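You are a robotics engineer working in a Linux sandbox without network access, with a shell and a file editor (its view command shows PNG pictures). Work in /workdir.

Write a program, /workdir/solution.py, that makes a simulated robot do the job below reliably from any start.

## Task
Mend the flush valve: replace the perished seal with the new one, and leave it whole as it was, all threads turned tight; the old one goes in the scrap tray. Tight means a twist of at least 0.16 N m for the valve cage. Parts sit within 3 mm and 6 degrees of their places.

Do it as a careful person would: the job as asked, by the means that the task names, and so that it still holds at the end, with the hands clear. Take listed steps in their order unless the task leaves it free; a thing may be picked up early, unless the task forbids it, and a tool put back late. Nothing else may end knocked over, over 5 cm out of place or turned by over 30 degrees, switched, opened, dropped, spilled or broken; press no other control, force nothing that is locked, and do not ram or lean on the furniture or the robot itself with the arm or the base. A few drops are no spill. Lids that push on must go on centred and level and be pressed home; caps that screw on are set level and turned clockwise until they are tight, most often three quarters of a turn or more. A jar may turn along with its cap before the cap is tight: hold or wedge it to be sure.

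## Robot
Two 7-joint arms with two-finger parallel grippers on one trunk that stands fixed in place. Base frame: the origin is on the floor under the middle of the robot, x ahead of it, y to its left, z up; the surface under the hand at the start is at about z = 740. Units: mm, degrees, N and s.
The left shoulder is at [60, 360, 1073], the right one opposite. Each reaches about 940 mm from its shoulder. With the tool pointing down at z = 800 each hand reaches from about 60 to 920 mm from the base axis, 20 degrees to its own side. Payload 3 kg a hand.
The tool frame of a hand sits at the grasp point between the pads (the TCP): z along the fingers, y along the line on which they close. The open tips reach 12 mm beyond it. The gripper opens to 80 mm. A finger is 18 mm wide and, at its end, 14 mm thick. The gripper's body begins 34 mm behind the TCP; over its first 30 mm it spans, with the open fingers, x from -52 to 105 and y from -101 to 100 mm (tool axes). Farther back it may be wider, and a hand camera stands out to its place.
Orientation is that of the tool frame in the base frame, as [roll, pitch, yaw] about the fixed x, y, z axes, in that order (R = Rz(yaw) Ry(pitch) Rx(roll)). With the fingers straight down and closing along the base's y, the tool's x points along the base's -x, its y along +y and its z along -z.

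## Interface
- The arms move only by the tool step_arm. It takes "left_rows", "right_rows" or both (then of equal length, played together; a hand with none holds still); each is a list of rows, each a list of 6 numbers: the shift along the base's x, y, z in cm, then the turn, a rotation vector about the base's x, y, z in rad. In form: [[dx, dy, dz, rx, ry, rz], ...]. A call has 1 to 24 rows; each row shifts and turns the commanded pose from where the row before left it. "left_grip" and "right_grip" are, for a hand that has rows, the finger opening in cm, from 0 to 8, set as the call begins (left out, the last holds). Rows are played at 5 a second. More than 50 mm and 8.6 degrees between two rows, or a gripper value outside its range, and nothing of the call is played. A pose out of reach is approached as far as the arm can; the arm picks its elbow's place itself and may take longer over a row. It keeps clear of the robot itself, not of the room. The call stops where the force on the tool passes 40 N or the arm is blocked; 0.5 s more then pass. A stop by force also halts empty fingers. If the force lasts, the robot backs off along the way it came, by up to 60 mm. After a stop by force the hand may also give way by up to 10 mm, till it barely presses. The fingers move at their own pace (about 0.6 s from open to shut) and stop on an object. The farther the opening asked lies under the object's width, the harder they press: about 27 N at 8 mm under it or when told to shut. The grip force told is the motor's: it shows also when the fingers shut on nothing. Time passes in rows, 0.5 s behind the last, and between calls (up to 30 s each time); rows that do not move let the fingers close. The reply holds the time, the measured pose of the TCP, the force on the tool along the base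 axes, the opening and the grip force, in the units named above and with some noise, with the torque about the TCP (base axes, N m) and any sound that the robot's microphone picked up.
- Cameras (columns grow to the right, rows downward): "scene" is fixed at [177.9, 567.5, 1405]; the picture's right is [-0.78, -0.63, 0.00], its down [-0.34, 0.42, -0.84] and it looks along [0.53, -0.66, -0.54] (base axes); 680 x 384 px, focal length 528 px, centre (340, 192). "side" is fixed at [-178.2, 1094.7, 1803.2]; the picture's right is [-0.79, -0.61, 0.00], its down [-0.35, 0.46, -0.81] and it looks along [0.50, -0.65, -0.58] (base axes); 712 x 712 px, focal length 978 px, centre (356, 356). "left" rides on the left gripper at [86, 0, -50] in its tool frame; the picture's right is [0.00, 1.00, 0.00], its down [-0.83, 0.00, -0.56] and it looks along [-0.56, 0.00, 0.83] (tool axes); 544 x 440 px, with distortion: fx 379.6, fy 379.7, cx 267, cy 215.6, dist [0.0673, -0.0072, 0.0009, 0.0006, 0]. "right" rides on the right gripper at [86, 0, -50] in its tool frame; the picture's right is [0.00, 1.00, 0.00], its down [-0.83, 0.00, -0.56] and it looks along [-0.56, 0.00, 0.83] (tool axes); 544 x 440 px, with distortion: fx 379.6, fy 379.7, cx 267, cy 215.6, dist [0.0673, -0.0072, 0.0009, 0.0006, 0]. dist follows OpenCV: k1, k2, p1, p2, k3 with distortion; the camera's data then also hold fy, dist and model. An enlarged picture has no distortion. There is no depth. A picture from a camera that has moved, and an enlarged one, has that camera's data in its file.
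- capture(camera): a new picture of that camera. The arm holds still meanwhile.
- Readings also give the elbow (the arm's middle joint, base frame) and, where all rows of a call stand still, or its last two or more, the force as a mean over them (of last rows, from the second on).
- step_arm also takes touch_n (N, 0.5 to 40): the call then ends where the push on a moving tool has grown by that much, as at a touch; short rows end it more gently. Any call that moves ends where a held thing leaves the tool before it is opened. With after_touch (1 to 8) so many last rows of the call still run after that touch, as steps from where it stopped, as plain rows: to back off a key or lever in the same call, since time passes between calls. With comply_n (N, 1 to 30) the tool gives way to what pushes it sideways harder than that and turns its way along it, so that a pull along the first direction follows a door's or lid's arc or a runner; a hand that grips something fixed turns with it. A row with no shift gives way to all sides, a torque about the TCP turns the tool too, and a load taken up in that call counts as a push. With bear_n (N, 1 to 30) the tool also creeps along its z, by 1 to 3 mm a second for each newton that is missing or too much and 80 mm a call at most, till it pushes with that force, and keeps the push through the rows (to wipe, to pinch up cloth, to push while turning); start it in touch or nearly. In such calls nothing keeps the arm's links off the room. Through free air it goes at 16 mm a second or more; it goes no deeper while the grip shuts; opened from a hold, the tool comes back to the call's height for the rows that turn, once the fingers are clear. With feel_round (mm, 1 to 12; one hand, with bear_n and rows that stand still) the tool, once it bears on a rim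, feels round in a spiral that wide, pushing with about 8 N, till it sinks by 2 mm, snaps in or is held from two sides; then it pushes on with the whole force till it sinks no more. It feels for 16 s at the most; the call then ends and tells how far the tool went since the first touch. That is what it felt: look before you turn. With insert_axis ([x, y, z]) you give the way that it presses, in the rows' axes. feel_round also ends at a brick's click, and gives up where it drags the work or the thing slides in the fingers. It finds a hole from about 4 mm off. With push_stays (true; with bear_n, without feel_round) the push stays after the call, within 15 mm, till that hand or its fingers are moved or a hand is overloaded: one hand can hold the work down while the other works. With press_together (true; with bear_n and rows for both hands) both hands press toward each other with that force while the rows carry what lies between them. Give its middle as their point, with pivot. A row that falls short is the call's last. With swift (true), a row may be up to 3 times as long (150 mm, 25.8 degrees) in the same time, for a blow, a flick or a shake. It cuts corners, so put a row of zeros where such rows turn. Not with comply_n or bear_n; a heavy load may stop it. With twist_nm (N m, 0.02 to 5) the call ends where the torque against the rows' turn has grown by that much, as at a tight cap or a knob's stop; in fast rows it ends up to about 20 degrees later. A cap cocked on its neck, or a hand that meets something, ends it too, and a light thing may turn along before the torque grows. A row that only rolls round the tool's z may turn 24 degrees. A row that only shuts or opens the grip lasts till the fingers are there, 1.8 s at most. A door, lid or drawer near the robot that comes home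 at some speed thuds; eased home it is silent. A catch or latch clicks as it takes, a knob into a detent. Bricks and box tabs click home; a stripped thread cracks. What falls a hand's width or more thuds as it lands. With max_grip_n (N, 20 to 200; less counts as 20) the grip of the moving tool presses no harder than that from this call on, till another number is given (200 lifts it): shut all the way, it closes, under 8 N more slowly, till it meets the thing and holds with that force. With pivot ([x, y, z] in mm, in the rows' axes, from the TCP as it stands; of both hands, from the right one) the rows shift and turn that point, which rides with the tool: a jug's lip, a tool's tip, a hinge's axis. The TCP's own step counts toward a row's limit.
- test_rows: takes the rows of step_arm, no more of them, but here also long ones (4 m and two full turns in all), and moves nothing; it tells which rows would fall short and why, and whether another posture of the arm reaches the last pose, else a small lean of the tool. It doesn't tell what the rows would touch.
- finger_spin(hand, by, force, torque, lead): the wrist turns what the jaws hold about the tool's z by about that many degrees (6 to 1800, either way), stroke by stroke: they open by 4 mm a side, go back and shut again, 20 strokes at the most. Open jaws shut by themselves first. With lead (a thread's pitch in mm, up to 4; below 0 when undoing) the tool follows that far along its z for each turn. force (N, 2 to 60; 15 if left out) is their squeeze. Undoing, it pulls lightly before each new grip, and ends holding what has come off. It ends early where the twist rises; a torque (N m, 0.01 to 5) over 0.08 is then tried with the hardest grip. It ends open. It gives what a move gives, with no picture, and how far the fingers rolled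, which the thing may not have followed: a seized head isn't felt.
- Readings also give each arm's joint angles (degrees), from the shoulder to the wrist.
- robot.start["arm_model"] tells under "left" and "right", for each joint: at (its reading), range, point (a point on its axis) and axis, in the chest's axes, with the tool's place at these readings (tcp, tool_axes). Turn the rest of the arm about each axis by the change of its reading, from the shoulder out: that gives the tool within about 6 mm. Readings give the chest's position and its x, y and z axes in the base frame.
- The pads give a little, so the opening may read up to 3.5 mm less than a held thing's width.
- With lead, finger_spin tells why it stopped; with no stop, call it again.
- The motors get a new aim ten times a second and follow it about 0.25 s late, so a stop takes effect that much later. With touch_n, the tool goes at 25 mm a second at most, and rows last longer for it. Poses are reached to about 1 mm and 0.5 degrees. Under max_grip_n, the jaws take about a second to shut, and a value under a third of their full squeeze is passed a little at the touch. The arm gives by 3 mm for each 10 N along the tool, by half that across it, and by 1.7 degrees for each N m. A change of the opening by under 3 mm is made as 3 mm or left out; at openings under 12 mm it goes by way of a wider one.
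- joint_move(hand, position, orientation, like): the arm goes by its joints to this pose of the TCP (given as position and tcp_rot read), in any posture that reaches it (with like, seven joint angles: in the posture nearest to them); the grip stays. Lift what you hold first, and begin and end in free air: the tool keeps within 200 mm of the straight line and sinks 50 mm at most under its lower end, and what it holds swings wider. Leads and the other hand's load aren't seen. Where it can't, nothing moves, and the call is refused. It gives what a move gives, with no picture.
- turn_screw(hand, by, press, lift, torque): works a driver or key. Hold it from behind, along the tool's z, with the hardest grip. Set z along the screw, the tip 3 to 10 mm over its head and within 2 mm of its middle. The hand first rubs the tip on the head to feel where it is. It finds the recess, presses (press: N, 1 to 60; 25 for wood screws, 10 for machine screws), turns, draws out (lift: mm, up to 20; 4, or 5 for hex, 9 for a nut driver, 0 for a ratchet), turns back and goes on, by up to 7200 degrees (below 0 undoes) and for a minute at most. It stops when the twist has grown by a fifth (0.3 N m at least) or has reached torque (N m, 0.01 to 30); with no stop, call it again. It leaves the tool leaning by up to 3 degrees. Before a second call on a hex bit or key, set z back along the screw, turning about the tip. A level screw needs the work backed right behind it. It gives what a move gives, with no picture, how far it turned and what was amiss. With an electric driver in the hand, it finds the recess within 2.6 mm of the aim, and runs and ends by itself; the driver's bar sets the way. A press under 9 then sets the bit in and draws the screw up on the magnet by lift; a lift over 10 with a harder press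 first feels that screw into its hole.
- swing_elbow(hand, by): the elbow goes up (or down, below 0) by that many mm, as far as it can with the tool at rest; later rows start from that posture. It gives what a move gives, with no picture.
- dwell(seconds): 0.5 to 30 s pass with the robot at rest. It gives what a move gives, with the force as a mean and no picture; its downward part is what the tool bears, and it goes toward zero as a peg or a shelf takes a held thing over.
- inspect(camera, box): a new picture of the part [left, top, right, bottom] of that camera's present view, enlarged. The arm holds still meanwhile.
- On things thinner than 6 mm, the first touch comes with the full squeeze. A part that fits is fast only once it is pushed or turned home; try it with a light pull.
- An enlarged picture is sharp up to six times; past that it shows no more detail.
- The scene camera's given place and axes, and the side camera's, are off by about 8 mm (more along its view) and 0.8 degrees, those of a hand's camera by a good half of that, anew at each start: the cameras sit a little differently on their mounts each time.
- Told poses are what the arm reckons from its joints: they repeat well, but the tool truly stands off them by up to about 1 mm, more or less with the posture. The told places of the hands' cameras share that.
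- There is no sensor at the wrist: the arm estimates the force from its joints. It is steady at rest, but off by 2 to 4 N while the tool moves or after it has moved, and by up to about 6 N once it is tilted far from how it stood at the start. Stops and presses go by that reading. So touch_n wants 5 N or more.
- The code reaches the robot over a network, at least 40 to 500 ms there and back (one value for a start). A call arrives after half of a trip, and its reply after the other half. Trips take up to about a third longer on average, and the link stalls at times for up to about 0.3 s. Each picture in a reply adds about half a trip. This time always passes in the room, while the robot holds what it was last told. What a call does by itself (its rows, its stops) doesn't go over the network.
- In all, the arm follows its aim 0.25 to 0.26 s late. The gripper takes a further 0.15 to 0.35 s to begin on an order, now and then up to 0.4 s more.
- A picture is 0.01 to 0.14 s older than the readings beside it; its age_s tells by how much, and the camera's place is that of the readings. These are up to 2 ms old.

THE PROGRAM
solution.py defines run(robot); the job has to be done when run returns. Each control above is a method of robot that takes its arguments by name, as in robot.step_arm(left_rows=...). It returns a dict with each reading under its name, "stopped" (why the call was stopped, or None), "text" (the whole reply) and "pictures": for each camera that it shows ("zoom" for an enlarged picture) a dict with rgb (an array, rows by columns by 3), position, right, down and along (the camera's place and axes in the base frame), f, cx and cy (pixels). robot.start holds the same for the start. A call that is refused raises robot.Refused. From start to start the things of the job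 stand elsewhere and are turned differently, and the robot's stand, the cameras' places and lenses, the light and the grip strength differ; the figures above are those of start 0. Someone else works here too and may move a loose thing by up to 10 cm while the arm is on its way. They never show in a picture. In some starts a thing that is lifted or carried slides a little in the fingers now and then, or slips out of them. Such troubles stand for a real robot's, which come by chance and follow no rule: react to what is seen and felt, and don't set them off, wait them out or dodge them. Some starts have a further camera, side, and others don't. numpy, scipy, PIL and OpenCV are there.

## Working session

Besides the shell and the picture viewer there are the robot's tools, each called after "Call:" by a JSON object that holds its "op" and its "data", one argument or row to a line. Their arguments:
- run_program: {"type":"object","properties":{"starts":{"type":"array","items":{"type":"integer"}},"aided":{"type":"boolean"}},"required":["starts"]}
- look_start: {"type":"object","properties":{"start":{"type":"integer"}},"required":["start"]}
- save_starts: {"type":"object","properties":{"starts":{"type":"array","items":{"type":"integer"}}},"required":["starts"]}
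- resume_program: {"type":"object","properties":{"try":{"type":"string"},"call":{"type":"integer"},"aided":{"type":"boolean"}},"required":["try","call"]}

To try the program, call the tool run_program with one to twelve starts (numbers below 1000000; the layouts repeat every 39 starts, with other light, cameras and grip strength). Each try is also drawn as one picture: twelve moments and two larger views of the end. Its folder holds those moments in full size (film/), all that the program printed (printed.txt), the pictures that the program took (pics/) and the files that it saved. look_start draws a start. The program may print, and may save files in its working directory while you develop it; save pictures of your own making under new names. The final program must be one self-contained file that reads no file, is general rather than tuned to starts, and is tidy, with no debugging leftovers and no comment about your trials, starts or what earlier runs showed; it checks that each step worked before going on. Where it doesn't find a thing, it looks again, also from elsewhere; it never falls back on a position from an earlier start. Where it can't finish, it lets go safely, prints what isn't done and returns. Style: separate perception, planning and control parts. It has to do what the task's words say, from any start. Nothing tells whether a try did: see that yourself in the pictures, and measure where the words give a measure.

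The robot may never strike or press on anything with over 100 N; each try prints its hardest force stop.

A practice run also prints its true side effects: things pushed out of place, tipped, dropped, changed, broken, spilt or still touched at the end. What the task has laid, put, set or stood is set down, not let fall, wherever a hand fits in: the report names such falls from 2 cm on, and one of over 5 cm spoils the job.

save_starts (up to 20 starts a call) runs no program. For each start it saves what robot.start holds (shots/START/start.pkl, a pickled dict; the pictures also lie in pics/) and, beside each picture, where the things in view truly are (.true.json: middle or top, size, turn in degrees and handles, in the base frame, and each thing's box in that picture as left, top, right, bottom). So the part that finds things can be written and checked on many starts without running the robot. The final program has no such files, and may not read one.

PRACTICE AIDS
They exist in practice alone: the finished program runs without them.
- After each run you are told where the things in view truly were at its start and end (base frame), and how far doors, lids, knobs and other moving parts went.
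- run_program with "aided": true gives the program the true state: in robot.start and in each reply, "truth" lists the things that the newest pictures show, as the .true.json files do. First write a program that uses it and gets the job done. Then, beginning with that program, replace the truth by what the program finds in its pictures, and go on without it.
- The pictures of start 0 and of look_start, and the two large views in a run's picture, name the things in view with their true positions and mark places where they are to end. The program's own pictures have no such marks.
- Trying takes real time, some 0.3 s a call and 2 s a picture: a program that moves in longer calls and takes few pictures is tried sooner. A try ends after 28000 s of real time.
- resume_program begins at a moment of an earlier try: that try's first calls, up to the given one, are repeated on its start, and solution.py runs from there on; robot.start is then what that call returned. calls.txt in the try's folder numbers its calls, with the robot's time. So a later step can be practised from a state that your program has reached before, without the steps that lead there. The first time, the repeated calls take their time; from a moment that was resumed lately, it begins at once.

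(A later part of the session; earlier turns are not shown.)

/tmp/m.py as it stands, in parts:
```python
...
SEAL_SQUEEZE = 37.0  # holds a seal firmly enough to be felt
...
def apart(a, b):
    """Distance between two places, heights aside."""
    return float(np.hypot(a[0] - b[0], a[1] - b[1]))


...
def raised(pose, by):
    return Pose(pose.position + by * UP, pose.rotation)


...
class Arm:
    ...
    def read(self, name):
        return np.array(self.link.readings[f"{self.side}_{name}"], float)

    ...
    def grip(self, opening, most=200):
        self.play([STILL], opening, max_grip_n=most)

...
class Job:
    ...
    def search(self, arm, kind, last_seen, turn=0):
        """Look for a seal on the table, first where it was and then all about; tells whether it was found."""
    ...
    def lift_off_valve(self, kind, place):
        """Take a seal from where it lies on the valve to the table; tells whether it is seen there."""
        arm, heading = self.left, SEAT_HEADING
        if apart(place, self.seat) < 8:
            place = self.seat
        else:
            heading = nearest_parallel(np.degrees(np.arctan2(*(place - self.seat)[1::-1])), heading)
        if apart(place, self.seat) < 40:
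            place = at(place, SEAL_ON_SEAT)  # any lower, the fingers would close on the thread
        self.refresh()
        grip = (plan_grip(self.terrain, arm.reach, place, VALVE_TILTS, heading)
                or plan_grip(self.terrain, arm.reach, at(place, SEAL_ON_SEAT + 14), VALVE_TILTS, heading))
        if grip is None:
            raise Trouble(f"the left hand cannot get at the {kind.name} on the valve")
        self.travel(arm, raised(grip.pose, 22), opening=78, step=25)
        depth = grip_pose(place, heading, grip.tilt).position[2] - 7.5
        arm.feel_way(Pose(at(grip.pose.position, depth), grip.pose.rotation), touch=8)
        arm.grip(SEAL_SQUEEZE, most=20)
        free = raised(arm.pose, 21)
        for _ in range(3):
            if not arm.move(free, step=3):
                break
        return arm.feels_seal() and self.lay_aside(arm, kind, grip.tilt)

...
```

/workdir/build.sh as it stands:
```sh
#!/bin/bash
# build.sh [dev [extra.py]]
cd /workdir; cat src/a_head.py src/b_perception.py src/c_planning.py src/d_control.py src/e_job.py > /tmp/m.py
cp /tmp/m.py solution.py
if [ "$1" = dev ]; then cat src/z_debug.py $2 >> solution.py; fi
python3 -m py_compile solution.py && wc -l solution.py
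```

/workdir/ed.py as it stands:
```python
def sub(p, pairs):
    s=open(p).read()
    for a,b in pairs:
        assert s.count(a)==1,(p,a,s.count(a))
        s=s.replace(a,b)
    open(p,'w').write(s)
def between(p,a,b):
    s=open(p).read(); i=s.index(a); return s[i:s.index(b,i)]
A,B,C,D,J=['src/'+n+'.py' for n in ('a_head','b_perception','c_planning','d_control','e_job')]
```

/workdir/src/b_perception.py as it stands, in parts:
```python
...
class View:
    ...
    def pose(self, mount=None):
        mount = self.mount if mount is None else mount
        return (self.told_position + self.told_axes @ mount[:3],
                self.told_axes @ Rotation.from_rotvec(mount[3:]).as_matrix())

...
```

```bash
cd /workdir && cat src/c_planning.py && cat src/z_debug.py && cat steps.sh tl.sh
```

```text
# ------------------------------------------------------------------- planning

Pose = namedtuple("Pose", "position rotation")
Grip = namedtuple("Grip", "pose tilt")

OPEN_FOR_SEAL = 69.0


def attitude(heading, tilt=0.0, spin=0.0):
    """The tool pointing down, tilted toward a heading and then spun about its own axis."""
    return Rotation.from_euler("ZYZ", [heading, 180 - tilt, spin], degrees=True)


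def side_pose(axis, heading, z, back=0.0):
    """The tool level, camera on top, pointing at an upright axis from some way back."""
    return Pose(at(axis, z) - back * heading_vector(heading), attitude(heading, 90, 180))


def grip_pose(centre, heading, tilt):
    """The fingers astride a flat seal, their tips just above what it lies on."""
    rise = 12 * np.cos(np.radians(tilt)) + 9 * abs(np.sin(np.radians(tilt))) - 3.8
    return Pose(centre + rise * UP, attitude(heading, tilt))


def raised(pose, by):
    return Pose(pose.position + by * UP, pose.rotation)


def between(a, b, share):
    turn = (b.rotation * a.rotation.inv()).as_rotvec()
    return Pose(a.position + share * (b.position - a.position), Rotation.from_rotvec(share * turn) * a.rotation)


def hand_underside():
    """Points on the underside of the open hand with its camera, in the tool frame."""
    gap = OPEN_FOR_SEAL / 2
    faces = [((-20, 20), (-101, 101), -34), ((-32, 32), (-101, 101), -62), ((-53, -20), (-21, 21), -54),
             ((90, 106), (-23, 23), -35), ((64, 116), (-23, 23), -55), ((20, 70), (-12, 12), -72),
             ((-55, 55), (-55, 55), -105)]
    for side in (1, -1):
        for thickness, z in ((14, 12), (20, -12), (27, -30)):
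            faces.append(((-9, 9), (side * gap, side * (gap + thickness)), z))
    return np.array([(x, y, z) for xs, ys, z in faces
                     for x in np.linspace(*xs, int(abs(xs[1] - xs[0])) // 8 + 2)
                     for y in np.linspace(*ys, int(abs(ys[1] - ys[0])) // 8 + 2)])


HAND_UNDERSIDE = hand_underside()


class Reach:
    """What one arm can reach, judged by the distance from its shoulder to its wrist."""

    FLANGE, WRIST_OFFSET, WRIST_RADIUS, LONGEST = 207.0, 88.0, 62.0, 702.0
    CROSSING = 220.0  # how far a hand may go over to the other's side

    def __init__(self, shoulder):
        self.shoulder, self.side = shoulder, np.sign(shoulder[1])
        self.turns = np.arange(-180, 101, 5) * self.side  # of the wrist, from the bearing

    def bearing(self, place):
        return float(np.degrees(np.arctan2(place[1] - self.shoulder[1], place[0] - self.shoulder[0])))

    def wrist(self, pose):
        """The middle of the wrist, and the direction from the tool's axis out to it."""
        axis = pose.rotation.apply(UP)
        flange = pose.position - self.FLANGE * axis
        inward = np.cross(axis, np.cross(self.shoulder - flange, axis))
        inward /= np.linalg.norm(inward)
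        return flange + self.WRIST_OFFSET * inward, inward

    def wrist_underside(self, pose):
        """Points under the wrist and the end of the forearm, which bulges toward the other arm."""
        middle, inward = self.wrist(pose)
        rightward = np.cross(inward, pose.rotation.apply(UP))
        back = np.cross(rightward, UP)
        return np.array([middle + a * back + b * self.side * rightward - self.WRIST_RADIUS * UP
                         for a in range(-40, 121, 20) for b in range(-50, 126, 25)])

    def stretch(self, pose):
        return np.linalg.norm(self.wrist(pose)[0] - self.shoulder)

    def allows(self, pose):
        return self.stretch(pose) < self.LONGEST and self.side * pose.position[1] > -self.CROSSING

    def gaze(self, target, heading, height, tilt=0):
        """A pose at this height whose camera looks at the target, tilted more where reach needs it."""
        for more in range(tilt, 36, 5):
            rotation = attitude(heading, more)
            eye, looks = rotation.apply(CAMERA_AT), rotation.apply(CAMERA_LOOKS)
            pose = Pose(target - eye - looks * (target[2] - eye[2] - height) / looks[2], rotation)
            if self.allows(pose):
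                break
        return pose


class Terrain:
    """Heights of what stands on the table round the valve.

    The valve is known by its shape. Whatever else hides the table is taken to rise
    steeply from its outline.
    """

    CELL, HALF, STEEPNESS, TALLEST = 2.0, 520.0, 1.8, 270.0
    MARGINS = (16, 12, 8, 5, 3)

    def __init__(self, valve):
        self.valve = valve
        self.points = grid(valve, self.HALF, self.CELL, TABLE)
        self.bare = np.zeros(self.points.shape[:2], bool)
        self.levels, self.wrist_level = {}, None

    def circle(self, centre, radius):
        return np.linalg.norm(self.points[..., :2] - centre[:2], axis=-1) <= radius

    def box(self, origin, xs, ys, heading=0.0, border=0.0):
        offset = self.points - origin
        x, y = offset @ heading_vector(heading), offset @ heading_vector(heading + 90)
        return (x > xs[0] - border) & (x < xs[1] + border) & (y > ys[0] - border) & (y < ys[1] + border)

    def add(self, view):
        """Note where a hand's camera sees bare table, past its own fingers and past the stack."""
        mask = view.bare_table()
        mask[int(0.7 * len(mask)):] = False
        eye = view.pose()[0]
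        sight = (eye - self.points)[..., :2] * 195 / (eye[2] - TABLE)
        offset = (self.valve - self.points)[..., :2]
        share = np.clip((offset * sight).sum(axis=-1) / ((sight * sight).sum(axis=-1) + 1e-9), 0, 1)
        past_stack = np.linalg.norm(offset - sight * share[..., None], axis=-1) > 36
        self.bare |= (view.sample(mask, self.points) > 0.5) & past_stack

    def forget(self, spot, radius):
        """Take a part of the table as unknown, after something has moved there."""
        self.bare &= ~self.circle(spot, radius)

    def is_bare(self, spot, radius):
        return self.bare[self.circle(spot, radius)].mean() > 0.98

    def update(self, seals=(), target=None, stack=None):
        """Work the heights out anew.

        seals lie in the way; target is a seal to be picked up; stack is None while the
        stack stands on the valve, else the place and heading at which the right hand holds it.
        """
        hidden = ~self.bare & ~self.box(self.valve, *PLATE[:2], border=8)
        if target is not None:
            hidden &= ~self.circle(target, 38)
        hidden = cv2.morphologyEx(hidden.astype(np.uint8), cv2.MORPH_OPEN, disc(2))
        rise = np.minimum(cv2.distanceTransform(hidden, cv2.DIST_L2, 5) * self.CELL * self.STEEPNESS, self.TALLEST)
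        solids = [(self.box(self.valve, *PLATE[:2]), PLATE[2])]
        solids += [(self.circle(self.valve + [x, y, 0], radius), top) for x, y, radius, top in POSTS]
        solids += [(self.circle(seal, 30), TABLE + SEAL.height) for seal in seals]
        if stack is None:
            solids += [(self.circle(self.valve, 39), TABLE + 90), (self.circle(self.valve, 29), TABLE + 195)]
        else:
            place, heading = stack
            solids += [(self.circle(place, 45), TABLE + 178),
                       (self.box(place, (-110, -30), (-103, 103), heading), TABLE + 178),
                       (self.box(place, (-330, -30), (-60, 60), heading), TABLE + 260)]
        heights = np.zeros(hidden.shape, np.float32)
        for region, top in solids:
            heights[region] = np.maximum(heights[region], top)
        self.wrist_level = cv2.dilate(heights, disc(4)) + 5
        heights = np.maximum(heights, (TABLE + rise) * hidden)
        self.levels = {m: cv2.dilate(heights, disc(round(m / self.CELL))) + m for m in self.MARGINS}

    def is_above(self, points, level):
        cells = np.round((points[:, :2] - self.points[0, 0, :2]) / self.CELL).astype(int)
        return np.all(points[:, 2] > level[tuple(np.clip(cells, 0, len(level) - 1).T)])

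    def clearance(self, reach, poses):
        """How wide a margin the hand keeps in all these poses; none where its wrist would touch."""
        if not self.is_above(np.vstack([reach.wrist_underside(p) for p in poses]), self.wrist_level):
            return 0
        points = np.vstack([p.position + p.rotation.apply(HAND_UNDERSIDE) for p in poses])
        over_table = points[np.tile(HAND_UNDERSIDE[:, 2] < 0, len(poses)), 2].min() - TABLE  # finger tips aside
        return next((m for m in self.MARGINS if over_table > m / 2 and self.is_above(points, self.levels[m])), 0)

    def route(self, reach, start, goal):
        """The lowest way up, across and down that keeps well clear."""
        for z in TABLE + np.array([0, 55, 95, 130, 175, 225, 300]):
            a, b = (raised(p, max(z - p.position[2], 0)) for p in (start, goal))
            if self.clearance(reach, [between(a, b, s) for s in np.linspace(0, 1, 30)]) >= 12:
                break
        return [pose for pose, end in ((a, start), (b, goal)) if z > end.position[2] + 1] + [goal]


def rest_pose(reach):
    """Where a hand waits, high up on its own side."""
    return Pose(np.array([470, 520 * reach.side, OVERHEAD + 50]), attitude(-20 * reach.side))


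def plan_grip(terrain, reach, centre, tilts, heading=None):
    """The best way to stand astride a seal, or None; the first of the tilts is preferred."""
    bearing = reach.bearing(centre)
    liked = bearing if heading is None else heading
    choices = sorted((0.03 * abs(bearing + turn - liked) + (tilt != tilts[0]) * (3 + 0.25 * abs(tilt)), turn, tilt)
                     for tilt in tilts for turn in reach.turns)
    best, least = None, np.inf
    for cost, turn, tilt in choices:
        if cost >= least:
            break
        poses = [raised(grip_pose(centre, bearing + turn, tilt), by) for by in (0, 40, 80)]
        margin = all(map(reach.allows, poses)) and terrain.clearance(reach, poses)
        if margin and cost + 45 / margin - 2.8 < least:
            best, least = Grip(poses[0], tilt), cost + 45 / margin - 2.8
    return best


def plan_rest(terrain, reach, other_reach, tilt, seals):
    """A free place on the table for a seal, within reach of the other hand too if may be, and the grip there."""
    offsets = [(x, y) for x in (-145, -180, -215) for y in range(-60, 181, 30)]
    offsets += [(x, y) for x in (-80, -30) for y in (150, 200, 250)]

    def drawback(place):
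        handy = other_reach.allows(grip_pose(place, other_reach.bearing(place), 10))
        return apart(place, terrain.valve) + 500 * (not handy)

    for place in sorted((at(terrain.valve + [x, y, 0], SEAL_ON_TABLE) for x, y in offsets), key=drawback):
        if terrain.is_bare(place, 50) and all(apart(place, seal) > 100 for seal in seals):
            grip = plan_grip(terrain, reach, place, [tilt], heading=-50 * reach.side)
            if grip and terrain.clearance(reach, [grip.pose]) >= 12:
                return place, grip
    raise Trouble("there is no free place to lay a seal down")


def plan_park(view, reach, valve, seals):
    """A free place and a heading for the right hand to hold the stack at, away from the seals."""
    heading = -15.0
    places = [valve + [x, y, 0] for x, y in
              ((-150, -270), (-145, -230), (-140, -190), (-190, -250), (-190, -190), (-110, -170), (-150, -340))]
    places = [p for p in places if reach.stretch(side_pose(p, heading, TUBE_GRIP)) > 265 and is_free(view, p, 48)]
    if not places:
        raise Trouble("there is no free place to hold the stack")
    return max(places, key=lambda p: min([220] + [apart(p, seal) for seal in seals])), heading




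# ---- development only
_run = run
def run(robot):
    import functools, traceback, time, json
    np.set_printoptions(precision=2, suppress=True, linewidth=250)
    log = open('log.txt', 'w', buffering=1); state = {'n': 0, 't': 0}
    def short(x):
        if isinstance(x, Pose): return f"P{x.position}"
        if isinstance(x, Grip):
            y = x.pose.rotation.apply([0, 1, 0]); return f"G{x.pose.position}h{np.degrees(np.arctan2(-y[0], y[1])):.0f}t{x.tilt}"
        if isinstance(x, Fit): return f"F{x.centre}lean{np.degrees(np.arccos(min(1,x.normal[2]))):.1f}e{x.error:.2f}"
        if isinstance(x, (list, tuple)): return '(' + ','.join(short(e) for e in x) + ')'
        if isinstance(x, float): return f"{x:.2f}"
        if isinstance(x, (View, Outline, Landmark, Terrain, Reach, Arm)): return ''
        return str(x)
    def wrap(owner, name, enter=False):
        f = owner[name] if isinstance(owner, dict) else getattr(owner, name)
        @functools.wraps(f)
        def g(*a, **k):
            if enter: print(f"== {name} (call {state['n']}, t={state['t']})", file=log)
            r = f(*a, **k)
            if name == 'calibrate': r2 = f"{a[0][:3]}{np.degrees(a[0][3:])}" + ''.join(f" {m.centre}x{len(m.outlines)}" for m in a[1])
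            else: r2 = short(r)
            if not enter or r is not None: print(f"   -> {name}: {r2}", file=log)
            return r
        if isinstance(owner, dict): owner[name] = g
        else: setattr(owner, name, g)
    for n in ('fit_ring', 'calibrate', 'spot_seal', 'spot_tray', 'spot_on_valve', 'plan_grip', 'plan_rest', 'plan_park', 'rank_stop_rings', 'locate_stop_ring'): wrap(globals(), n)
    for n in DEBUG_STEPS:
        if hasattr(Job, n): wrap(Job, n, True)
    for n in ('stack_slide', 'held_offset', 'is_seated', 'put_down', 'find_on_valve'):
        if hasattr(Job, n): wrap(Job, n)
    for n in ('comes_up', 'twist_held'): wrap(Wrench, n)
    call = Link.call
    def logged(self, name, **a):
        r = call(self, name, **a); state['n'] += 1; R = self.readings; state['t'] = R['time']
        h = a.get('hand') or a.get('camera') or ('left' if 'left_rows' in a else 'right')
        if h not in ('left', 'right'): h = 'left'
        if name == 'dwell': return r
        M = Rotation.from_euler('xyz', R[h + '_tcp_rot'], degrees=True).as_matrix()
        extra = [l for l in r['text'].split('\n') if not l.startswith(('left', 'right', 'chest', 'time', 'stops so far', 'picture', 'truth'))]
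        t = r.get('truth') or []
        if isinstance(t, dict): t = t.get('things', [])
        tr = {x['name']: f"{x['name'].split()[0][:3]}{x['name'].split()[-1][:4]}{x['centre']}y{x.get('yaw')}t{x.get('tilt')}".replace('.0', '').replace(' ', '') for x in t if 'centre' in x}
        ch = [v for k, v in tr.items() if state.get(k) != v]; state.update(tr)
        g = a.get(h + '_grip')
        print(f"[{state['n']}] {R['time']} {name[:4]} {h[0]} n{len(a.get(h+'_rows',[]))}{'' if g is None else ' g%.1f'%(g*10)} p={R[h+'_position']} h={np.degrees(np.arctan2(-M[0,1],M[1,1])):.1f} tl={np.degrees(np.arccos(np.clip(-M[2,2],-1,1))):.1f} F={R[h+'_force']} Mz={R[h+'_moment'][2]} w={R[h+'_width']}/{R[h+'_grasp_force']}".replace(', ', ',')
              + (' q=' + str([round(x) for x in R[h + '_joint angles']]).replace(' ', '') if name != 'capture' else '') + ' ' + ' | '.join(extra)[:110 if name != 'capture' else 0] + ' ' + ' '.join(ch), file=log)
        return r
    Link.call = logged
    try: (globals().get('dev_run') or _run)(robot)
    except Exception: traceback.print_exc(file=log); print(traceback.format_exc()[-600:])
DEBUG_STEPS = ('survey', 'measure_valve', 'search', 'unscrew_cage', 'lift_stack', 'remove_old_seal', 'lay_aside', 'lift_off_valve', 'pick_seal', 'stand_astride', 'fetch_new_seal', 'lower_on_seat', 'return_stack', 'tighten_cage', 'scrap_old_seal', 'pass_seal', 'find_tray')
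#!/bin/bash
# steps.sh RUN: the steps of each try, in short
for f in runs/$1*/log.txt; do echo -n "$(echo $f | sed 's/.*start//; s/\/.*//'): "; grep -o "^== [a-z_]*\|twist_held: .*\|left the tool\|leant on\|passed its limit\|as much as was asked\|is_seated: False\|held_offset: None\|stack_slide: .*" $f | sed 's/== //; s/twist_held: /tw/; s/left the tool/L/; s/as much as was asked/T/; s/stack_slide: /sl/; s/  */ /g' | tr '\n' ' ' | sed 's/survey measure_valve search unscrew_cage lift_stack/A/; s/remove_old_seal lift_off_valve \(L \)*lay_aside/B/; s/fetch_new_seal stand_astride lower_on_seat/C/; s/return_stack/R/; s/tighten_cage//; s/scrap_old_seal find_tray pick_seal stand_astride find_tray/D/; s/stand_astride/sa/g; s/fetch_new_seal/fetch/g' | cut -c1-330; echo; done | grep .
#!/bin/bash
# tl.sh RUN PATTERN N [back]: N lines from the last (or back-th last) match on
f=runs/$1/log.txt; n=$(grep -n "$2" $f | tail -${4:-1} | head -1 | cut -d: -f1)
tail -n +$n $f | head -$3 | sed 's/ q=\[[^]]*\]//; s/ Mz=[^ ]*//; s/step //; s/ n[0-9]* / /; s/ \(liftube\|flubutt\|storing\|valcage\|flofloa\|leaflea\|scrtray\)\[[^ ]*//g; s/^ *-> /> /; s/stopped in row [0-9]* ([a-z]* hand): //' | cut -c1-${W:-160}
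```

```bash
cd /workdir && ls runs | tail -20 && cat exp/askew.py && for s in 225; do ls runs/033*$s*; done
```

```text
026_start226
027_start226
028_start214
029_start218
030_start218
031_start202
031_start211
031_start226
032_start198
032_start199
032_start202
032_start212
032_start214
032_start225
033_start198
033_start202
033_start212
033_start214
033_start216
033_start225


def dev_run(robot):
    job = Job(robot); job.survey(); job.open_valve(); job.remove_old_seal()
    arm = job.left; lower = Job.lower_on_seat; state = {}
    def biased(self, hold):
        b = state.pop('bias', (0, 0))
        ok = lower(self, hold._replace(offset=hold.offset)) if b == (0, 0) else None
        if ok is None:
            held = Job.held_offset
            Job.held_offset = lambda s, h: (lambda o: None if o is None else o - np.array([b[0], b[1], 0]))(held(s, h))
            try: ok = lower(self, hold)
            finally: Job.held_offset = held
        state['n'] = state.get('n', 0) + 1
        return ok
    Job.lower_on_seat = biased
    seated = Job.is_seated
    def noted(self):
        r = seated(self); state.setdefault('seen', []).append(int(r)); return r
    Job.is_seated = noted
    for b in BIASES[int(abs(job.valve[0] + job.valve[1]) / 50 + .5) % 3]:
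        state.clear(); state['bias'] = b
        try: job.fit_new_seal()
        except Trouble as e: print(b, state['seen'], e); return
        print(b, state['seen'], end='; ')
        for _ in range(3):
            if job.lift_off_valve(NEW, job.seat): break
BIASES = [[(5, 0), (0, -10), (-16, 0), (20, 20), (0, 45), (-45, 0)], [(0, 5), (-10, 0), (0, -16), (-20, 20), (45, 0), (30, 30)], [(-5, -5), (10, 0), (0, 16), (20, -20), (-35, 35), (0, -40)]]
calls.txt
film
film.png
log.txt
pics
printed.txt
solution.py
```

```bash
cd /workdir && d=$(basename runs/033*start225*); W=170 ./tl.sh $d "== lift_off_valve" 60 2
```

```text
== lift_off_valve (call 311, t=515.6)
> plan_grip: None
> plan_grip: G[795.49 121.95 822.7 ]h57t0
[312] 518.6 l g78.0 p=[795.6,122.7,844.5] h=57.0 tl=0.2 F=[-1.5,1.5,0.3] w=79.9/0.0  
[313] 521.6 l p=[795.7,121.1,801.5] h=56.8 tl=0.2 F=[-2.0,0.1,-1.4] w=79.9/0.0  
[314] 523.5 l g37.0 p=[797.2,119.7,801.5] h=56.7 tl=0.3 F=[2.4,-3.3,-2.2] w=54.4/21.1  newseal[797,120,801]y156t30
[315] 525.7 l p=[795.9,118.9,814.6] h=56.8 tl=0.2 F=[-2.1,-1.4,2.6] w=40.0/5.5 the force on the tool passed its limit at 40 N (the readings are from after the  newseal[79
[316] 527.1 l p=[797.2,119.7,820.2] h=56.9 tl=0.3 F=[-2.3,-1.5,-1.3] w=38.9/7.1  newseal[797,120,813]y158t31
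== lay_aside (call 317, t=528.4)
> plan_grip: G[665.42 250.38 752.7 ]h-50t0
> plan_rest: ([665.42 250.38 744.5 ],G[665.42 250.38 752.7 ]h-50t0)
[318] 529.9 l p=[796.8,120.4,869.3] h=56.9 tl=0.1 F=[-3.8,0.5,-3.6] w=38.9/7.1  newseal[797,121,862]y158t31
[319] 533.7 l p=[665.2,250.7,871.1] h=-50.3 tl=0.3 F=[-1.3,-0.6,-2.7] w=38.9/6.9  newseal[666,249,864]y51t31
[320] 535.3 l p=[665.5,250.2,782.7] h=-50.3 tl=0.2 F=[-1.8,0.8,0.4] w=38.9/7.2  newseal[667,248,773]y52t33
[321] 537.7 l p=[666.4,249.3,755.1] h=-50.3 tl=0.2 F=[-2.7,-0.5,3.0] w=38.9/7.0  newseal[668,246,746]y55t2
[322] 539.1 l g64.0 p=[665.9,249.8,753.8] h=-50.6 tl=0.2 F=[-1.2,-0.3,-0.2] w=63.7/0.1  newseal[668,246,744]y54t0
[323] 540.7 l p=[665.1,250.7,832.2] h=-50.1 tl=0.1 F=[-2.7,-0.3,-1.3] w=63.7/0.1  
> put_down: True
[325] 541.9 capt l p=[665.1,250.5,832.6] h=-50.1 tl=0.0 F=[-2.8,0.5,-1.9] w=63.7/0.1  
> spot_seal: [666.65 249.15 744.5 ]
> lay_aside: True
> lift_off_valve: True
== fetch_new_seal (call 325, t=541.9)
== stand_astride (call 325, t=541.9)
> plan_grip: G[666.65 249.15 752.7 ]h-45t0
[326] 544.0 l g69.0 p=[667.3,249.0,832.7] h=-45.5 tl=0.1 F=[-1.9,1.3,-0.5] w=68.8/0.0  
[328] 545.3 capt l p=[667.3,249.0,832.7] h=-45.5 tl=0.1 F=[-2.0,1.2,-0.5] w=68.8/0.0  
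> spot_seal: [666.84 248.43 744.5 ]
> fit_ring: F[668.64 246.46 743.8 ]lean0.0e0.09
> calibrate: [ 1.47 -0.41 -2.25][ 0.27  0.19 -0.24] [810.41 130.39 874.16]x5 [668.56 246.55 744.23]x1
[329] 547.6 l p=[668.1,246.9,782.6] h=-45.5 tl=0.1 F=[-3.0,-1.0,0.0] w=68.8/0.1  
[330] 550.1 l p=[669.1,246.6,753.8] h=-45.1 tl=0.4 F=[-1.4,-0.6,-1.0] w=68.8/0.1  
[332] 551.4 capt l p=[669.0,246.6,753.7] h=-45.1 tl=0.4 F=[-1.6,-0.5,-1.0] w=68.8/0.1  
> fit_ring: F[668.65 246.64 744.13]lean0.0e0.06
> calibrate: [ 1.45 -0.35 -2.38][ 0.27  0.21 -0.18] [810.41 130.39 874.25]x5 [668.64 246.59 744.23]x2
> stand_astride: (G[666.65 249.15 752.7 ]h-45t0,[668.64 246.59 744.23])
[333] 554.3 l g37.0 p=[669.2,246.5,754.2] h=-45.1 tl=0.4 F=[-1.7,-0.9,-1.1] w=39.2/6.8  newseal[669,247,745]y56t0
[335] 555.6 capt l p=[669.3,246.4,754.2] h=-45.1 tl=0.4 F=[-0.8,-0.9,-1.2] w=39.2/7.2  newseal[669,247,745]y57t0
> fit_ring: F[669.35 246.97 744.23]lean0.7e0.08
[336] 558.1 l p=[669.5,246.5,788.6] h=-45.1 tl=0.4 F=[-2.2,0.0,-0.7] w=39.2/7.0  newseal[669,247,779]y57t0
[338] 559.4 capt l p=[669.5,246.5,788.6] h=-45.1 tl=0.4 F=[-2.2,0.2,-0.8] w=39.2/6.5  
> fit_ring: F[669.39 246.8  778.69]lean0.6e0.09
> held_offset: [ 0.1  -0.    9.42]
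> plan_grip: G[810.41 130.39 808.7 ]h-57t0
> fetch_new_seal: ([ 0.18 -0.    9.47],0,F[0.3  0.42 9.97]lean179.2e0.08)
== lower_on_seat (call 338, t=559.4)
> plan_grip: G[810.41 130.39 808.7 ]h-57t0
[339] 561.4 l p=[668.7,246.5,834.5] h=-45.1 tl=0.4 F=[-1.7,-0.4,-2.0] w=39.2/7.1  newseal[668,247,825]y57t0
[340] 563.8 l p=[811.3,131.5,835.4] h=-57.1 tl=0.1 F=[-2.8,0.1,0.6] w=39.2/6.7  newseal[811,132,826]y45t0
[341] 564.8 l p=[809.7,129.6,834.1] h=-57.0 tl=0.1 F=[-1.9,-1.0,-1.3] w=39.2/6.7  newseal[809,130,824]y45t0
[343] 566.1 capt l p=[809.8,129.6,834.2] h=-57.0 tl=0.1 F=[-2.2,-1.1,-1.1] w=39.2/7.2  newseal[809,130,825]y45t0
> fit_ring: F[809.97 129.94 824.39]lean0.9e0.13
> held_offset: [ 0.08 -0.    9.32]
[344] 567.9 l p=[810.7,129.7,819.5] h=-57.0 tl=0.1 F=[-3.0,-0.3,1.6] w=39.2/6.8  newseal[810,130,810]y45t1
[345] 569.1 l p=[809.9,130.8,816.7] h=-57.0 tl=0.1 F=[-3.5,-0.5,-0.4] w=39.2/7.6  newseal[810,131,807]y45t0
[346] 570.2 l g62.0 p=[810.1,131.0,815.3] h=-57.0 tl=0.4 F=[-5.1,1.3,0.8] w=62.3/0.0  newseal[810,131,803]y44t5
[347] 571.6 l p=[810.1,131.2,856.6] h=-57.0 tl=0.4 F=[-2.3,1.4,-1.8] w=62.3/0.0  newseal[810,130,800]y45t0
> lower_on_seat: True
> plan_grip: G[810.41 130.39 808.7 ]h-57t0
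[348] 573.2 l g69.0 p=[811.1,130.0,883.0] h=-57.0 tl=0.3 F=[-1.5,-0.7,-1.2] w=69.1/0.1  
```

```bash
cd /workdir && W=170 ./tl.sh 033_start225 "== lower_on_seat" 70 1; cat runs/033_start225/printed.txt | tail -5
```

```text
== lower_on_seat (call 376, t=614.3)
> plan_grip: G[810.43 130.39 808.7 ]h-57t0
[377] 616.6 l p=[665.5,249.7,835.5] h=-45.2 tl=0.1 F=[-1.6,-1.8,-0.4] w=38.9/6.9  newseal[666,249,827]y58t0
[378] 619.0 l p=[811.2,131.8,834.5] h=-56.9 tl=0.2 F=[-1.5,-0.2,-0.7] w=38.9/7.0  newseal[811,131,826]y46t0
[379] 619.9 l p=[809.3,131.0,833.7] h=-56.9 tl=0.1 F=[-3.5,0.7,-0.3] w=38.9/6.8  newseal[809,131,825]y46t0
[381] 621.2 capt l p=[809.3,131.1,833.6] h=-56.9 tl=0.1 F=[-3.5,0.7,-0.4] w=38.9/7.0  
> fit_ring: F[809.98 130.76 824.15]lean0.6e0.11
> held_offset: [-1.12  0.    9.13]
[382] 623.6 l p=[832.1,126.7,820.9] h=-57.4 tl=0.4 F=[-0.3,-0.7,-0.5] w=38.9/7.1  newseal[832,126,812]y45t0
[383] 624.7 l p=[832.2,126.6,821.3] h=-57.4 tl=0.4 F=[-3.3,0.2,-0.4] w=38.9/7.4  newseal[832,126,813]y45t0
[384] 625.7 l p=[832.2,126.7,820.7] h=-57.4 tl=0.4 F=[-3.2,0.1,0.0] w=38.9/7.2  newseal[832,126,812]y45t0
[385] 626.7 l p=[832.2,126.7,820.6] h=-57.4 tl=0.4 F=[-3.3,0.2,-0.1] w=38.9/6.3  
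Traceback (most recent call last):
  File "solution.py", line 1580, in dev_run
    try: job.fit_new_seal()
         ~~~~~~~~~~~~~~~~^^
  File "solution.py", line 1454, in fit_new_seal
    if hold is not None and not self.lower_on_seat(hold) and arm.feels_seal():
                                ~~~~~~~~~~~~~~~~~~^^^^^^
  File "solution.py", line 1569, in biased
    try: ok = lower(self, hold)
              ~~~~~^^^^^^^^^^^^
  File "solution.py", line 1525, in g
    r = f(*a, **k)
  File "solution.py", line 1431, in lower_on_seat
    arm.go(raised(down, 3), step=6, within=0.8)
    ~~~~~~^^^^^^^^^^^^^^^^^^^^^^^^^^^^^^^^^^^^^
  File "solution.py", line 780, in go
    raise Trouble(f"the {self.side} arm falls {miss:.0f} mm short of a pose")
<run_path>.Trouble: the left arm falls 6 mm short of a pose

During handling of the above exception, another exception occurred:

Traceback (most recent call last):
  File "solution.py", line 1555, in run
    try: (globals().get('dev_run') or _run)(robot)
         ~~~~~~~~~~~~~~~~~~~~~~~~~~~~~~~~~~^^^^^^^
  File "solution.py", line 1581, in dev_run
    except Trouble as e: print(b, state['seen'], e); return
                                  ~~~~~^^^^^^^^
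KeyError: 'seen'
  File "solution.py", line 1581, in dev_run
    except Trouble as e: print(b, state['seen'], e); return
                                  ~~~~~^^^^^^^^
KeyError: 'seen'
```

```bash
cd /workdir && W=200 ./tl.sh 033_start202 "== lift_off_valve" 22 1; echo ------; W=170 ./tl.sh 033_start198 "== lift_off_valve" 34 2
```

```text
== lift_off_valve (call 323, t=453.6)
> plan_grip: None
> plan_grip: G[773.08 -55.67 824.31]h-50t12
[324] 456.1 l g78.0 p=[773.3,-55.6,846.5] h=-50.5 tl=11.9 F=[-1.4,0.9,-1.2] w=79.7/0.1  
[325] 459.0 l p=[772.9,-55.3,809.8] h=-49.7 tl=11.9 F=[-2.0,1.8,0.6] w=79.7/0.0 the force on the tool changed by as much as was asked; the commanded pose now l 
[326] 460.1 l p=[772.9,-55.5,809.9] h=-50.2 tl=11.9 F=[-0.2,2.1,0.0] w=79.7/0.5 the force on the tool changed by as much as was asked; the commanded pose now li 
[327] 464.4 l g37.0 p=[760.7,-66.1,809.6] h=-51.1 tl=11.7 F=[-32.6,-6.5,6.1] w=40.5/16.0 
[328] 466.6 l p=[760.4,-66.3,809.9] h=-50.9 tl=11.4 F=[-17.4,-17.0,-20.4] w=40.1/19.1 
== lay_aside (call 329, t=467.6)
> plan_grip: G[680.11  80.25 754.31]h-49t12
> plan_rest: ([680.11  80.25 744.5 ],G[680.11  80.25 754.31]h-49t12)
[330] 468.9 l p=[773.7,-55.1,855.1] h=-49.8 tl=12.2 F=[-1.2,1.8,-0.2] w=37.6/0.0 the held thing left the tool; the commanded pose is now the measured one
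------
== lift_off_valve (call 537, t=760.0)
> plan_grip: None
> plan_grip: G[644.27 -17.01 824.89]h-113t18
[538] 765.1 l g78.0 p=[642.7,-17.6,914.5] h=-113.0 tl=18.1 F=[-1.1,0.1,-1.5] w=79.6/0.2  
[539] 766.3 l g78.0 p=[644.7,-16.9,847.2] h=-112.8 tl=18.2 F=[0.1,-0.5,-0.8] w=79.6/0.1  
[540] 768.3 l p=[645.1,-16.4,830.5] h=-113.0 tl=18.5 F=[1.8,0.4,-1.4] w=79.6/0.1 the force on the tool changed by as much as was asked; the commanded pose now li 
[541] 770.5 l p=[644.5,-16.4,806.4] h=-112.6 tl=18.0 F=[0.2,-0.3,-1.5] w=79.6/0.0 the force on the tool changed by as much as was asked; the commanded pose now li 
[542] 771.7 l p=[644.8,-16.6,806.5] h=-112.7 tl=18.1 F=[0.0,0.4,-1.0] w=79.6/0.1 the force on the tool changed by as much as was asked; the commanded pose now li 
[543] 774.5 l g37.0 p=[644.8,-16.1,806.5] h=-112.7 tl=17.6 F=[1.8,2.1,-1.2] w=36.7/0.0  
[544] 776.7 l p=[644.3,-15.6,825.9] h=-112.8 tl=17.5 F=[0.0,2.9,-2.3] w=36.7/0.0  
> lift_off_valve: False
> plan_grip: G[609.91  29.97 808.7 ]h-56t0
[546] 779.5 l g69.0 p=[644.4,-17.1,871.0] h=-113.0 tl=17.5 F=[-1.0,-0.9,-1.3] w=68.6/0.0  
[547] 781.7 l g69.0 p=[610.1,30.3,883.9] h=-55.6 tl=0.3 F=[-1.3,-1.0,-3.0] w=68.6/0.1  
[549] 782.8 capt l p=[610.1,30.0,883.7] h=-55.9 tl=0.3 F=[-1.2,-0.9,-3.1] w=68.6/0.0  
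> fit_ring: F[602.48  25.77 800.5 ]lean0.0e17.76
> is_seated: False
[550] 785.1 l g80.0 p=[609.6,30.1,923.8] h=-110.9 tl=0.3 F=[0.2,-2.3,0.0] w=79.6/0.1  
[552] 786.2 capt l p=[609.6,30.0,923.6] h=-110.6 tl=0.4 F=[0.2,-2.2,0.1] w=79.6/0.1  
> spot_on_valve: [643.81 -17.01 795.88]
[553] 788.5 l g80.0 p=[610.2,30.5,924.9] h=-51.2 tl=0.1 F=[-0.8,-1.9,-0.3] w=79.6/0.0  
[555] 789.6 capt l p=[609.8,30.3,924.9] h=-51.1 tl=0.1 F=[-0.4,-1.8,0.0] w=79.6/0.1  
> spot_on_valve: [644.82 -16.7  796.9 ]
[556] 792.0 l g80.0 p=[609.6,30.3,924.0] h=9.0 tl=0.3 F=[0.4,-0.3,-1.2] w=79.6/0.1  
[558] 793.1 capt l p=[609.6,30.4,924.1] h=8.8 tl=0.3 F=[0.5,0.0,-1.3] w=79.6/0.1  
> spot_on_valve: [644.6  -16.92 796.53]
> find_on_valve: [644.6  -16.92 796.53]
== lift_off_valve (call 558, t=793.1)
> plan_grip: None
> plan_grip: G[644.6  -16.92 822.7 ]h37t0
[559] 795.3 l g78.0 p=[644.9,-16.7,914.7] h=37.6 tl=0.6 F=[-0.5,-0.1,-1.6] w=79.6/0.0  
[560] 796.5 l g78.0 p=[644.4,-17.6,846.0] h=36.9 tl=0.4 F=[-2.2,-0.6,0.6] w=79.6/0.0  
[561] 799.2 l p=[644.3,-17.1,814.8] h=36.9 tl=0.1 F=[0.0,-0.4,0.3] w=79.6/0.0 the force on the tool changed by as much as was asked; the commanded pose now l 
[562] 800.4 l p=[644.2,-17.1,814.9] h=36.9 tl=0.0 F=[0.1,0.4,1.0] w=79.9/0.4 the force on the tool changed by as much as was asked; the commanded pose now li 
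```

```bash
cd /workdir && W=170 ./tl.sh 033_start216 "== lift_off_valve" 45 1; cat runs/033_start216/printed.txt | tail -3
```

```text
== lift_off_valve (call 346, t=629.5)
> plan_grip: G[705.35 115.06 804.17]h4t0
[347] 632.1 l g78.0 p=[705.4,114.6,869.8] h=4.4 tl=0.1 F=[1.3,-0.9,1.2] w=80.1/0.0  
[348] 633.6 l g78.0 p=[705.7,115.2,826.3] h=4.5 tl=0.1 F=[1.4,1.2,1.3] w=80.1/0.0  
[349] 636.2 l p=[705.4,115.7,797.1] h=4.0 tl=0.1 F=[1.9,-1.8,2.0] w=80.1/0.0  
[350] 638.5 l g37.0 p=[705.8,114.8,797.9] h=4.0 tl=0.1 F=[1.5,-1.0,4.0] w=39.0/8.6  newseal[702,114,797]y-94t90
[351] 641.1 l p=[705.5,115.3,817.3] h=4.0 tl=0.1 F=[-0.1,-0.8,-0.8] w=39.0/8.3  newseal[702,115,817]y-94t90
== lay_aside (call 352, t=642.5)
> plan_grip: G[630.03 280.65 752.7 ]h-48t0
> plan_rest: ([630.03 280.65 744.5 ],G[630.03 280.65 752.7 ]h-48t0)
[353] 644.4 l p=[705.7,115.2,869.8] h=4.0 tl=0.1 F=[-1.0,0.0,0.2] w=39.0/8.8  newseal[702,114,869]y-94t90
[354] 647.0 l p=[629.8,279.9,870.8] h=-47.5 tl=0.3 F=[2.0,-0.6,0.9] w=39.0/9.1  newseal[627,282,870]y-145t90
[355] 648.7 l p=[629.6,281.5,782.4] h=-48.5 tl=0.0 F=[0.9,-0.7,0.8] w=39.0/9.0  newseal[628,283,782]y-146t90
[356] 651.0 l p=[630.7,280.6,766.5] h=-48.0 tl=0.1 F=[0.4,-1.3,1.6] w=39.0/8.4 the force on the tool changed by as much as was asked; the commanded pose now li newseal[62
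[357] 652.5 l p=[630.4,281.1,765.7] h=-48.0 tl=0.1 F=[0.4,-1.1,0.7] w=40.2/7.8 the force on the tool changed by as much as was asked; the commanded pose now li newseal[62
[358] 654.1 l p=[630.0,280.7,832.9] h=-48.0 tl=0.4 F=[0.8,-1.1,-1.1] w=39.3/8.9  newseal[628,283,834]y-145t90
> put_down: False
> plan_grip: G[515.03 250.65 752.7 ]h-44t0
> plan_rest: ([515.03 250.65 744.5 ],G[515.03 250.65 752.7 ]h-44t0)
[359] 655.9 l p=[630.1,280.7,870.0] h=-48.0 tl=0.4 F=[2.7,-1.3,-0.1] w=39.3/8.4  newseal[628,282,871]y-145t90
[360] 657.8 l p=[514.2,251.1,869.9] h=-43.5 tl=0.1 F=[1.9,-2.6,-1.4] w=39.3/8.8  newseal[512,253,871]y-140t90
[361] 659.6 l p=[515.9,250.6,782.7] h=-43.5 tl=0.1 F=[0.6,-1.4,1.6] w=39.3/8.1  newseal[514,252,784]y-140t90
[362] 661.9 l p=[515.9,250.8,765.6] h=-43.5 tl=0.1 F=[1.0,-0.4,1.0] w=39.3/8.4 the force on the tool changed by as much as was asked; the commanded pose now li newseal[51
[363] 663.3 l p=[515.7,250.4,765.3] h=-43.5 tl=0.1 F=[1.7,0.0,0.5] w=39.3/8.3 the force on the tool changed by as much as was asked; the commanded pose now li newseal[513
[364] 664.9 l p=[514.1,250.5,832.6] h=-43.5 tl=0.0 F=[1.2,-0.7,-1.1] w=39.3/8.5  newseal[511,252,834]y-140t90
> put_down: False
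> plan_grip: G[630.03 380.65 752.7 ]h-48t0
> plan_rest: ([630.03 380.65 744.5 ],G[630.03 380.65 752.7 ]h-48t0)
[365] 666.3 l p=[515.2,251.0,834.8] h=-43.5 tl=0.1 F=[0.2,-1.7,-1.9] w=39.3/8.4  newseal[513,253,837]y-140t90
[366] 668.7 l p=[629.2,380.8,834.9] h=-47.9 tl=0.1 F=[0.6,-3.4,-0.5] w=39.3/8.4  newseal[627,383,837]y-144t90 tortorc[995,630,762]y-65t0
[367] 670.2 l p=[630.4,380.3,783.5] h=-47.8 tl=0.3 F=[-1.4,-1.1,-0.1] w=39.3/8.4  newseal[628,382,785]y-144t90
[368] 672.7 l p=[630.3,379.9,763.6] h=-47.9 tl=0.3 F=[2.0,-2.7,-0.2] w=39.3/8.4 the force on the tool changed by as much as was asked; the commanded pose now li newseal[6
[369] 674.3 l p=[630.2,380.9,759.8] h=-47.8 tl=0.3 F=[1.3,-2.0,-0.3] w=39.3/8.1 the force on the tool changed by as much as was asked; the commanded pose now li newseal[6
[370] 675.9 l g64.0 p=[630.3,380.8,759.8] h=-47.8 tl=0.3 F=[1.3,-2.3,-0.3] w=64.2/0.1  
[371] 677.4 l p=[629.8,380.8,833.3] h=-47.8 tl=0.0 F=[0.8,-1.3,-0.4] w=64.2/0.1  
> put_down: True
[373] 678.8 capt l p=[629.9,380.7,832.9] h=-47.9 tl=0.1 F=[0.8,-1.5,-0.3] w=64.2/0.0  
> spot_seal: [638.7  372.43 744.5 ]
> lay_aside: True
> lift_off_valve: True
== fetch_new_seal (call 373, t=678.8)
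== stand_astride (call 373, t=678.8)
> plan_grip: G[638.7  372.43 752.7 ]h-49t0
[374] 681.4 l g69.0 p=[638.3,372.5,833.1] h=-48.7 tl=0.0 F=[0.7,0.9,0.6] w=69.3/0.0  
[376] 682.8 capt l p=[638.3,372.5,833.2] h=-48.7 tl=0.0 F=[0.9,1.0,0.5] w=69.3/0.0  
(0, 5) [1]; (-10, 0) [0, 1]; (0, -16) [0, 1]; (-20, 20) [0] neither hand finds a way to the new seal
```

```bash
cd /workdir && python3 - <<'E'
from ed import *
sub(J,[("""        arm.grip(SEAL_SQUEEZE, most=20)
        free = raised(arm.pose, 21)
""","""        arm.grip(SEAL_SQUEEZE, most=20)
        if apart(arm.pose.position, grip.pose.position) > 7:  # the fingers have closed on the valve itself
            arm.grip(78)
            return False
        free = raised(arm.pose, 21)
""")])
E
./build.sh dev
# how far is the hand dragged aside by the grip in normal removals?
python3 - <<'E'
import glob,re,numpy as np
out=[]
for f in sorted(glob.glob('/workdir/runs/0[23]*/log.txt')):
    L=open(f).read().split('\n')
    for i,l in enumerate(L):
        if l.startswith('== lift_off_valve'):
            g=None
            for m in L[i+1:i+14]:
                if m.startswith('=='): break
                x=re.search(r'plan_grip: G\[([^\]]*)\]',m)
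                if x: g=np.array(x.group(1).split(),float)
                x=re.search(r' g37.0 p=\[([^\]]*)\]',m)
                if x and g is not None:
                    p=np.array(x.group(1).split(','),float); out.append(round(float(np.hypot(*(p-g)[:2])),1)); break
print(len(out),sorted(out))
E
```

```text
1560 solution.py
157 [0.0, 0.1, 0.1, 0.1, 0.2, 0.2, 0.2, 0.2, 0.2, 0.2, 0.2, 0.2, 0.2, 0.2, 0.2, 0.2, 0.2, 0.2, 0.2, 0.2, 0.2, 0.2, 0.2, 0.3, 0.3, 0.3, 0.3, 0.3, 0.3, 0.3, 0.3, 0.3, 0.3, 0.3, 0.3, 0.3, 0.3, 0.3, 0.3, 0.3, 0.3, 0.3, 0.3, 0.3, 0.4, 0.4, 0.4, 0.4, 0.4, 0.4, 0.4, 0.4, 0.4, 0.4, 0.4, 0.4, 0.4, 0.4, 0.4, 0.4, 0.4, 0.4, 0.4, 0.4, 0.4, 0.4, 0.5, 0.5, 0.5, 0.5, 0.5, 0.5, 0.5, 0.5, 0.5, 0.5, 0.5, 0.5, 0.5, 0.5, 0.5, 0.5, 0.5, 0.5, 0.5, 0.6, 0.6, 0.6, 0.6, 0.6, 0.6, 0.6, 0.6, 0.6, 0.6, 0.6, 0.6, 0.6, 0.6, 0.6, 0.6, 0.7, 0.7, 0.7, 0.7, 0.7, 0.7, 0.7, 0.7, 0.7, 0.7, 0.7, 0.7, 0.8, 0.8, 0.8, 0.8, 0.8, 0.8, 0.9, 0.9, 0.9, 0.9, 0.9, 0.9, 0.9, 1.0, 1.0, 1.0, 1.0, 1.0, 1.0, 1.0, 1.0, 1.1, 1.1, 1.1, 1.1, 1.1, 1.1, 1.2, 1.2, 1.2, 1.4, 1.4, 1.4, 1.6, 1.6, 1.9, 2.5, 2.6, 2.8, 4.3, 4.9, 7.1, 14.6, 16.2]
```

```bash
cd /workdir && sed -i 's/grip.pose.position) > 7:  # the fingers/grip.pose.position) > 9:  # the fingers/' src/e_job.py && ./build.sh dev && grep -n "askew\|BIASES" solution.py | head -2
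```

```text
1560 solution.py
```

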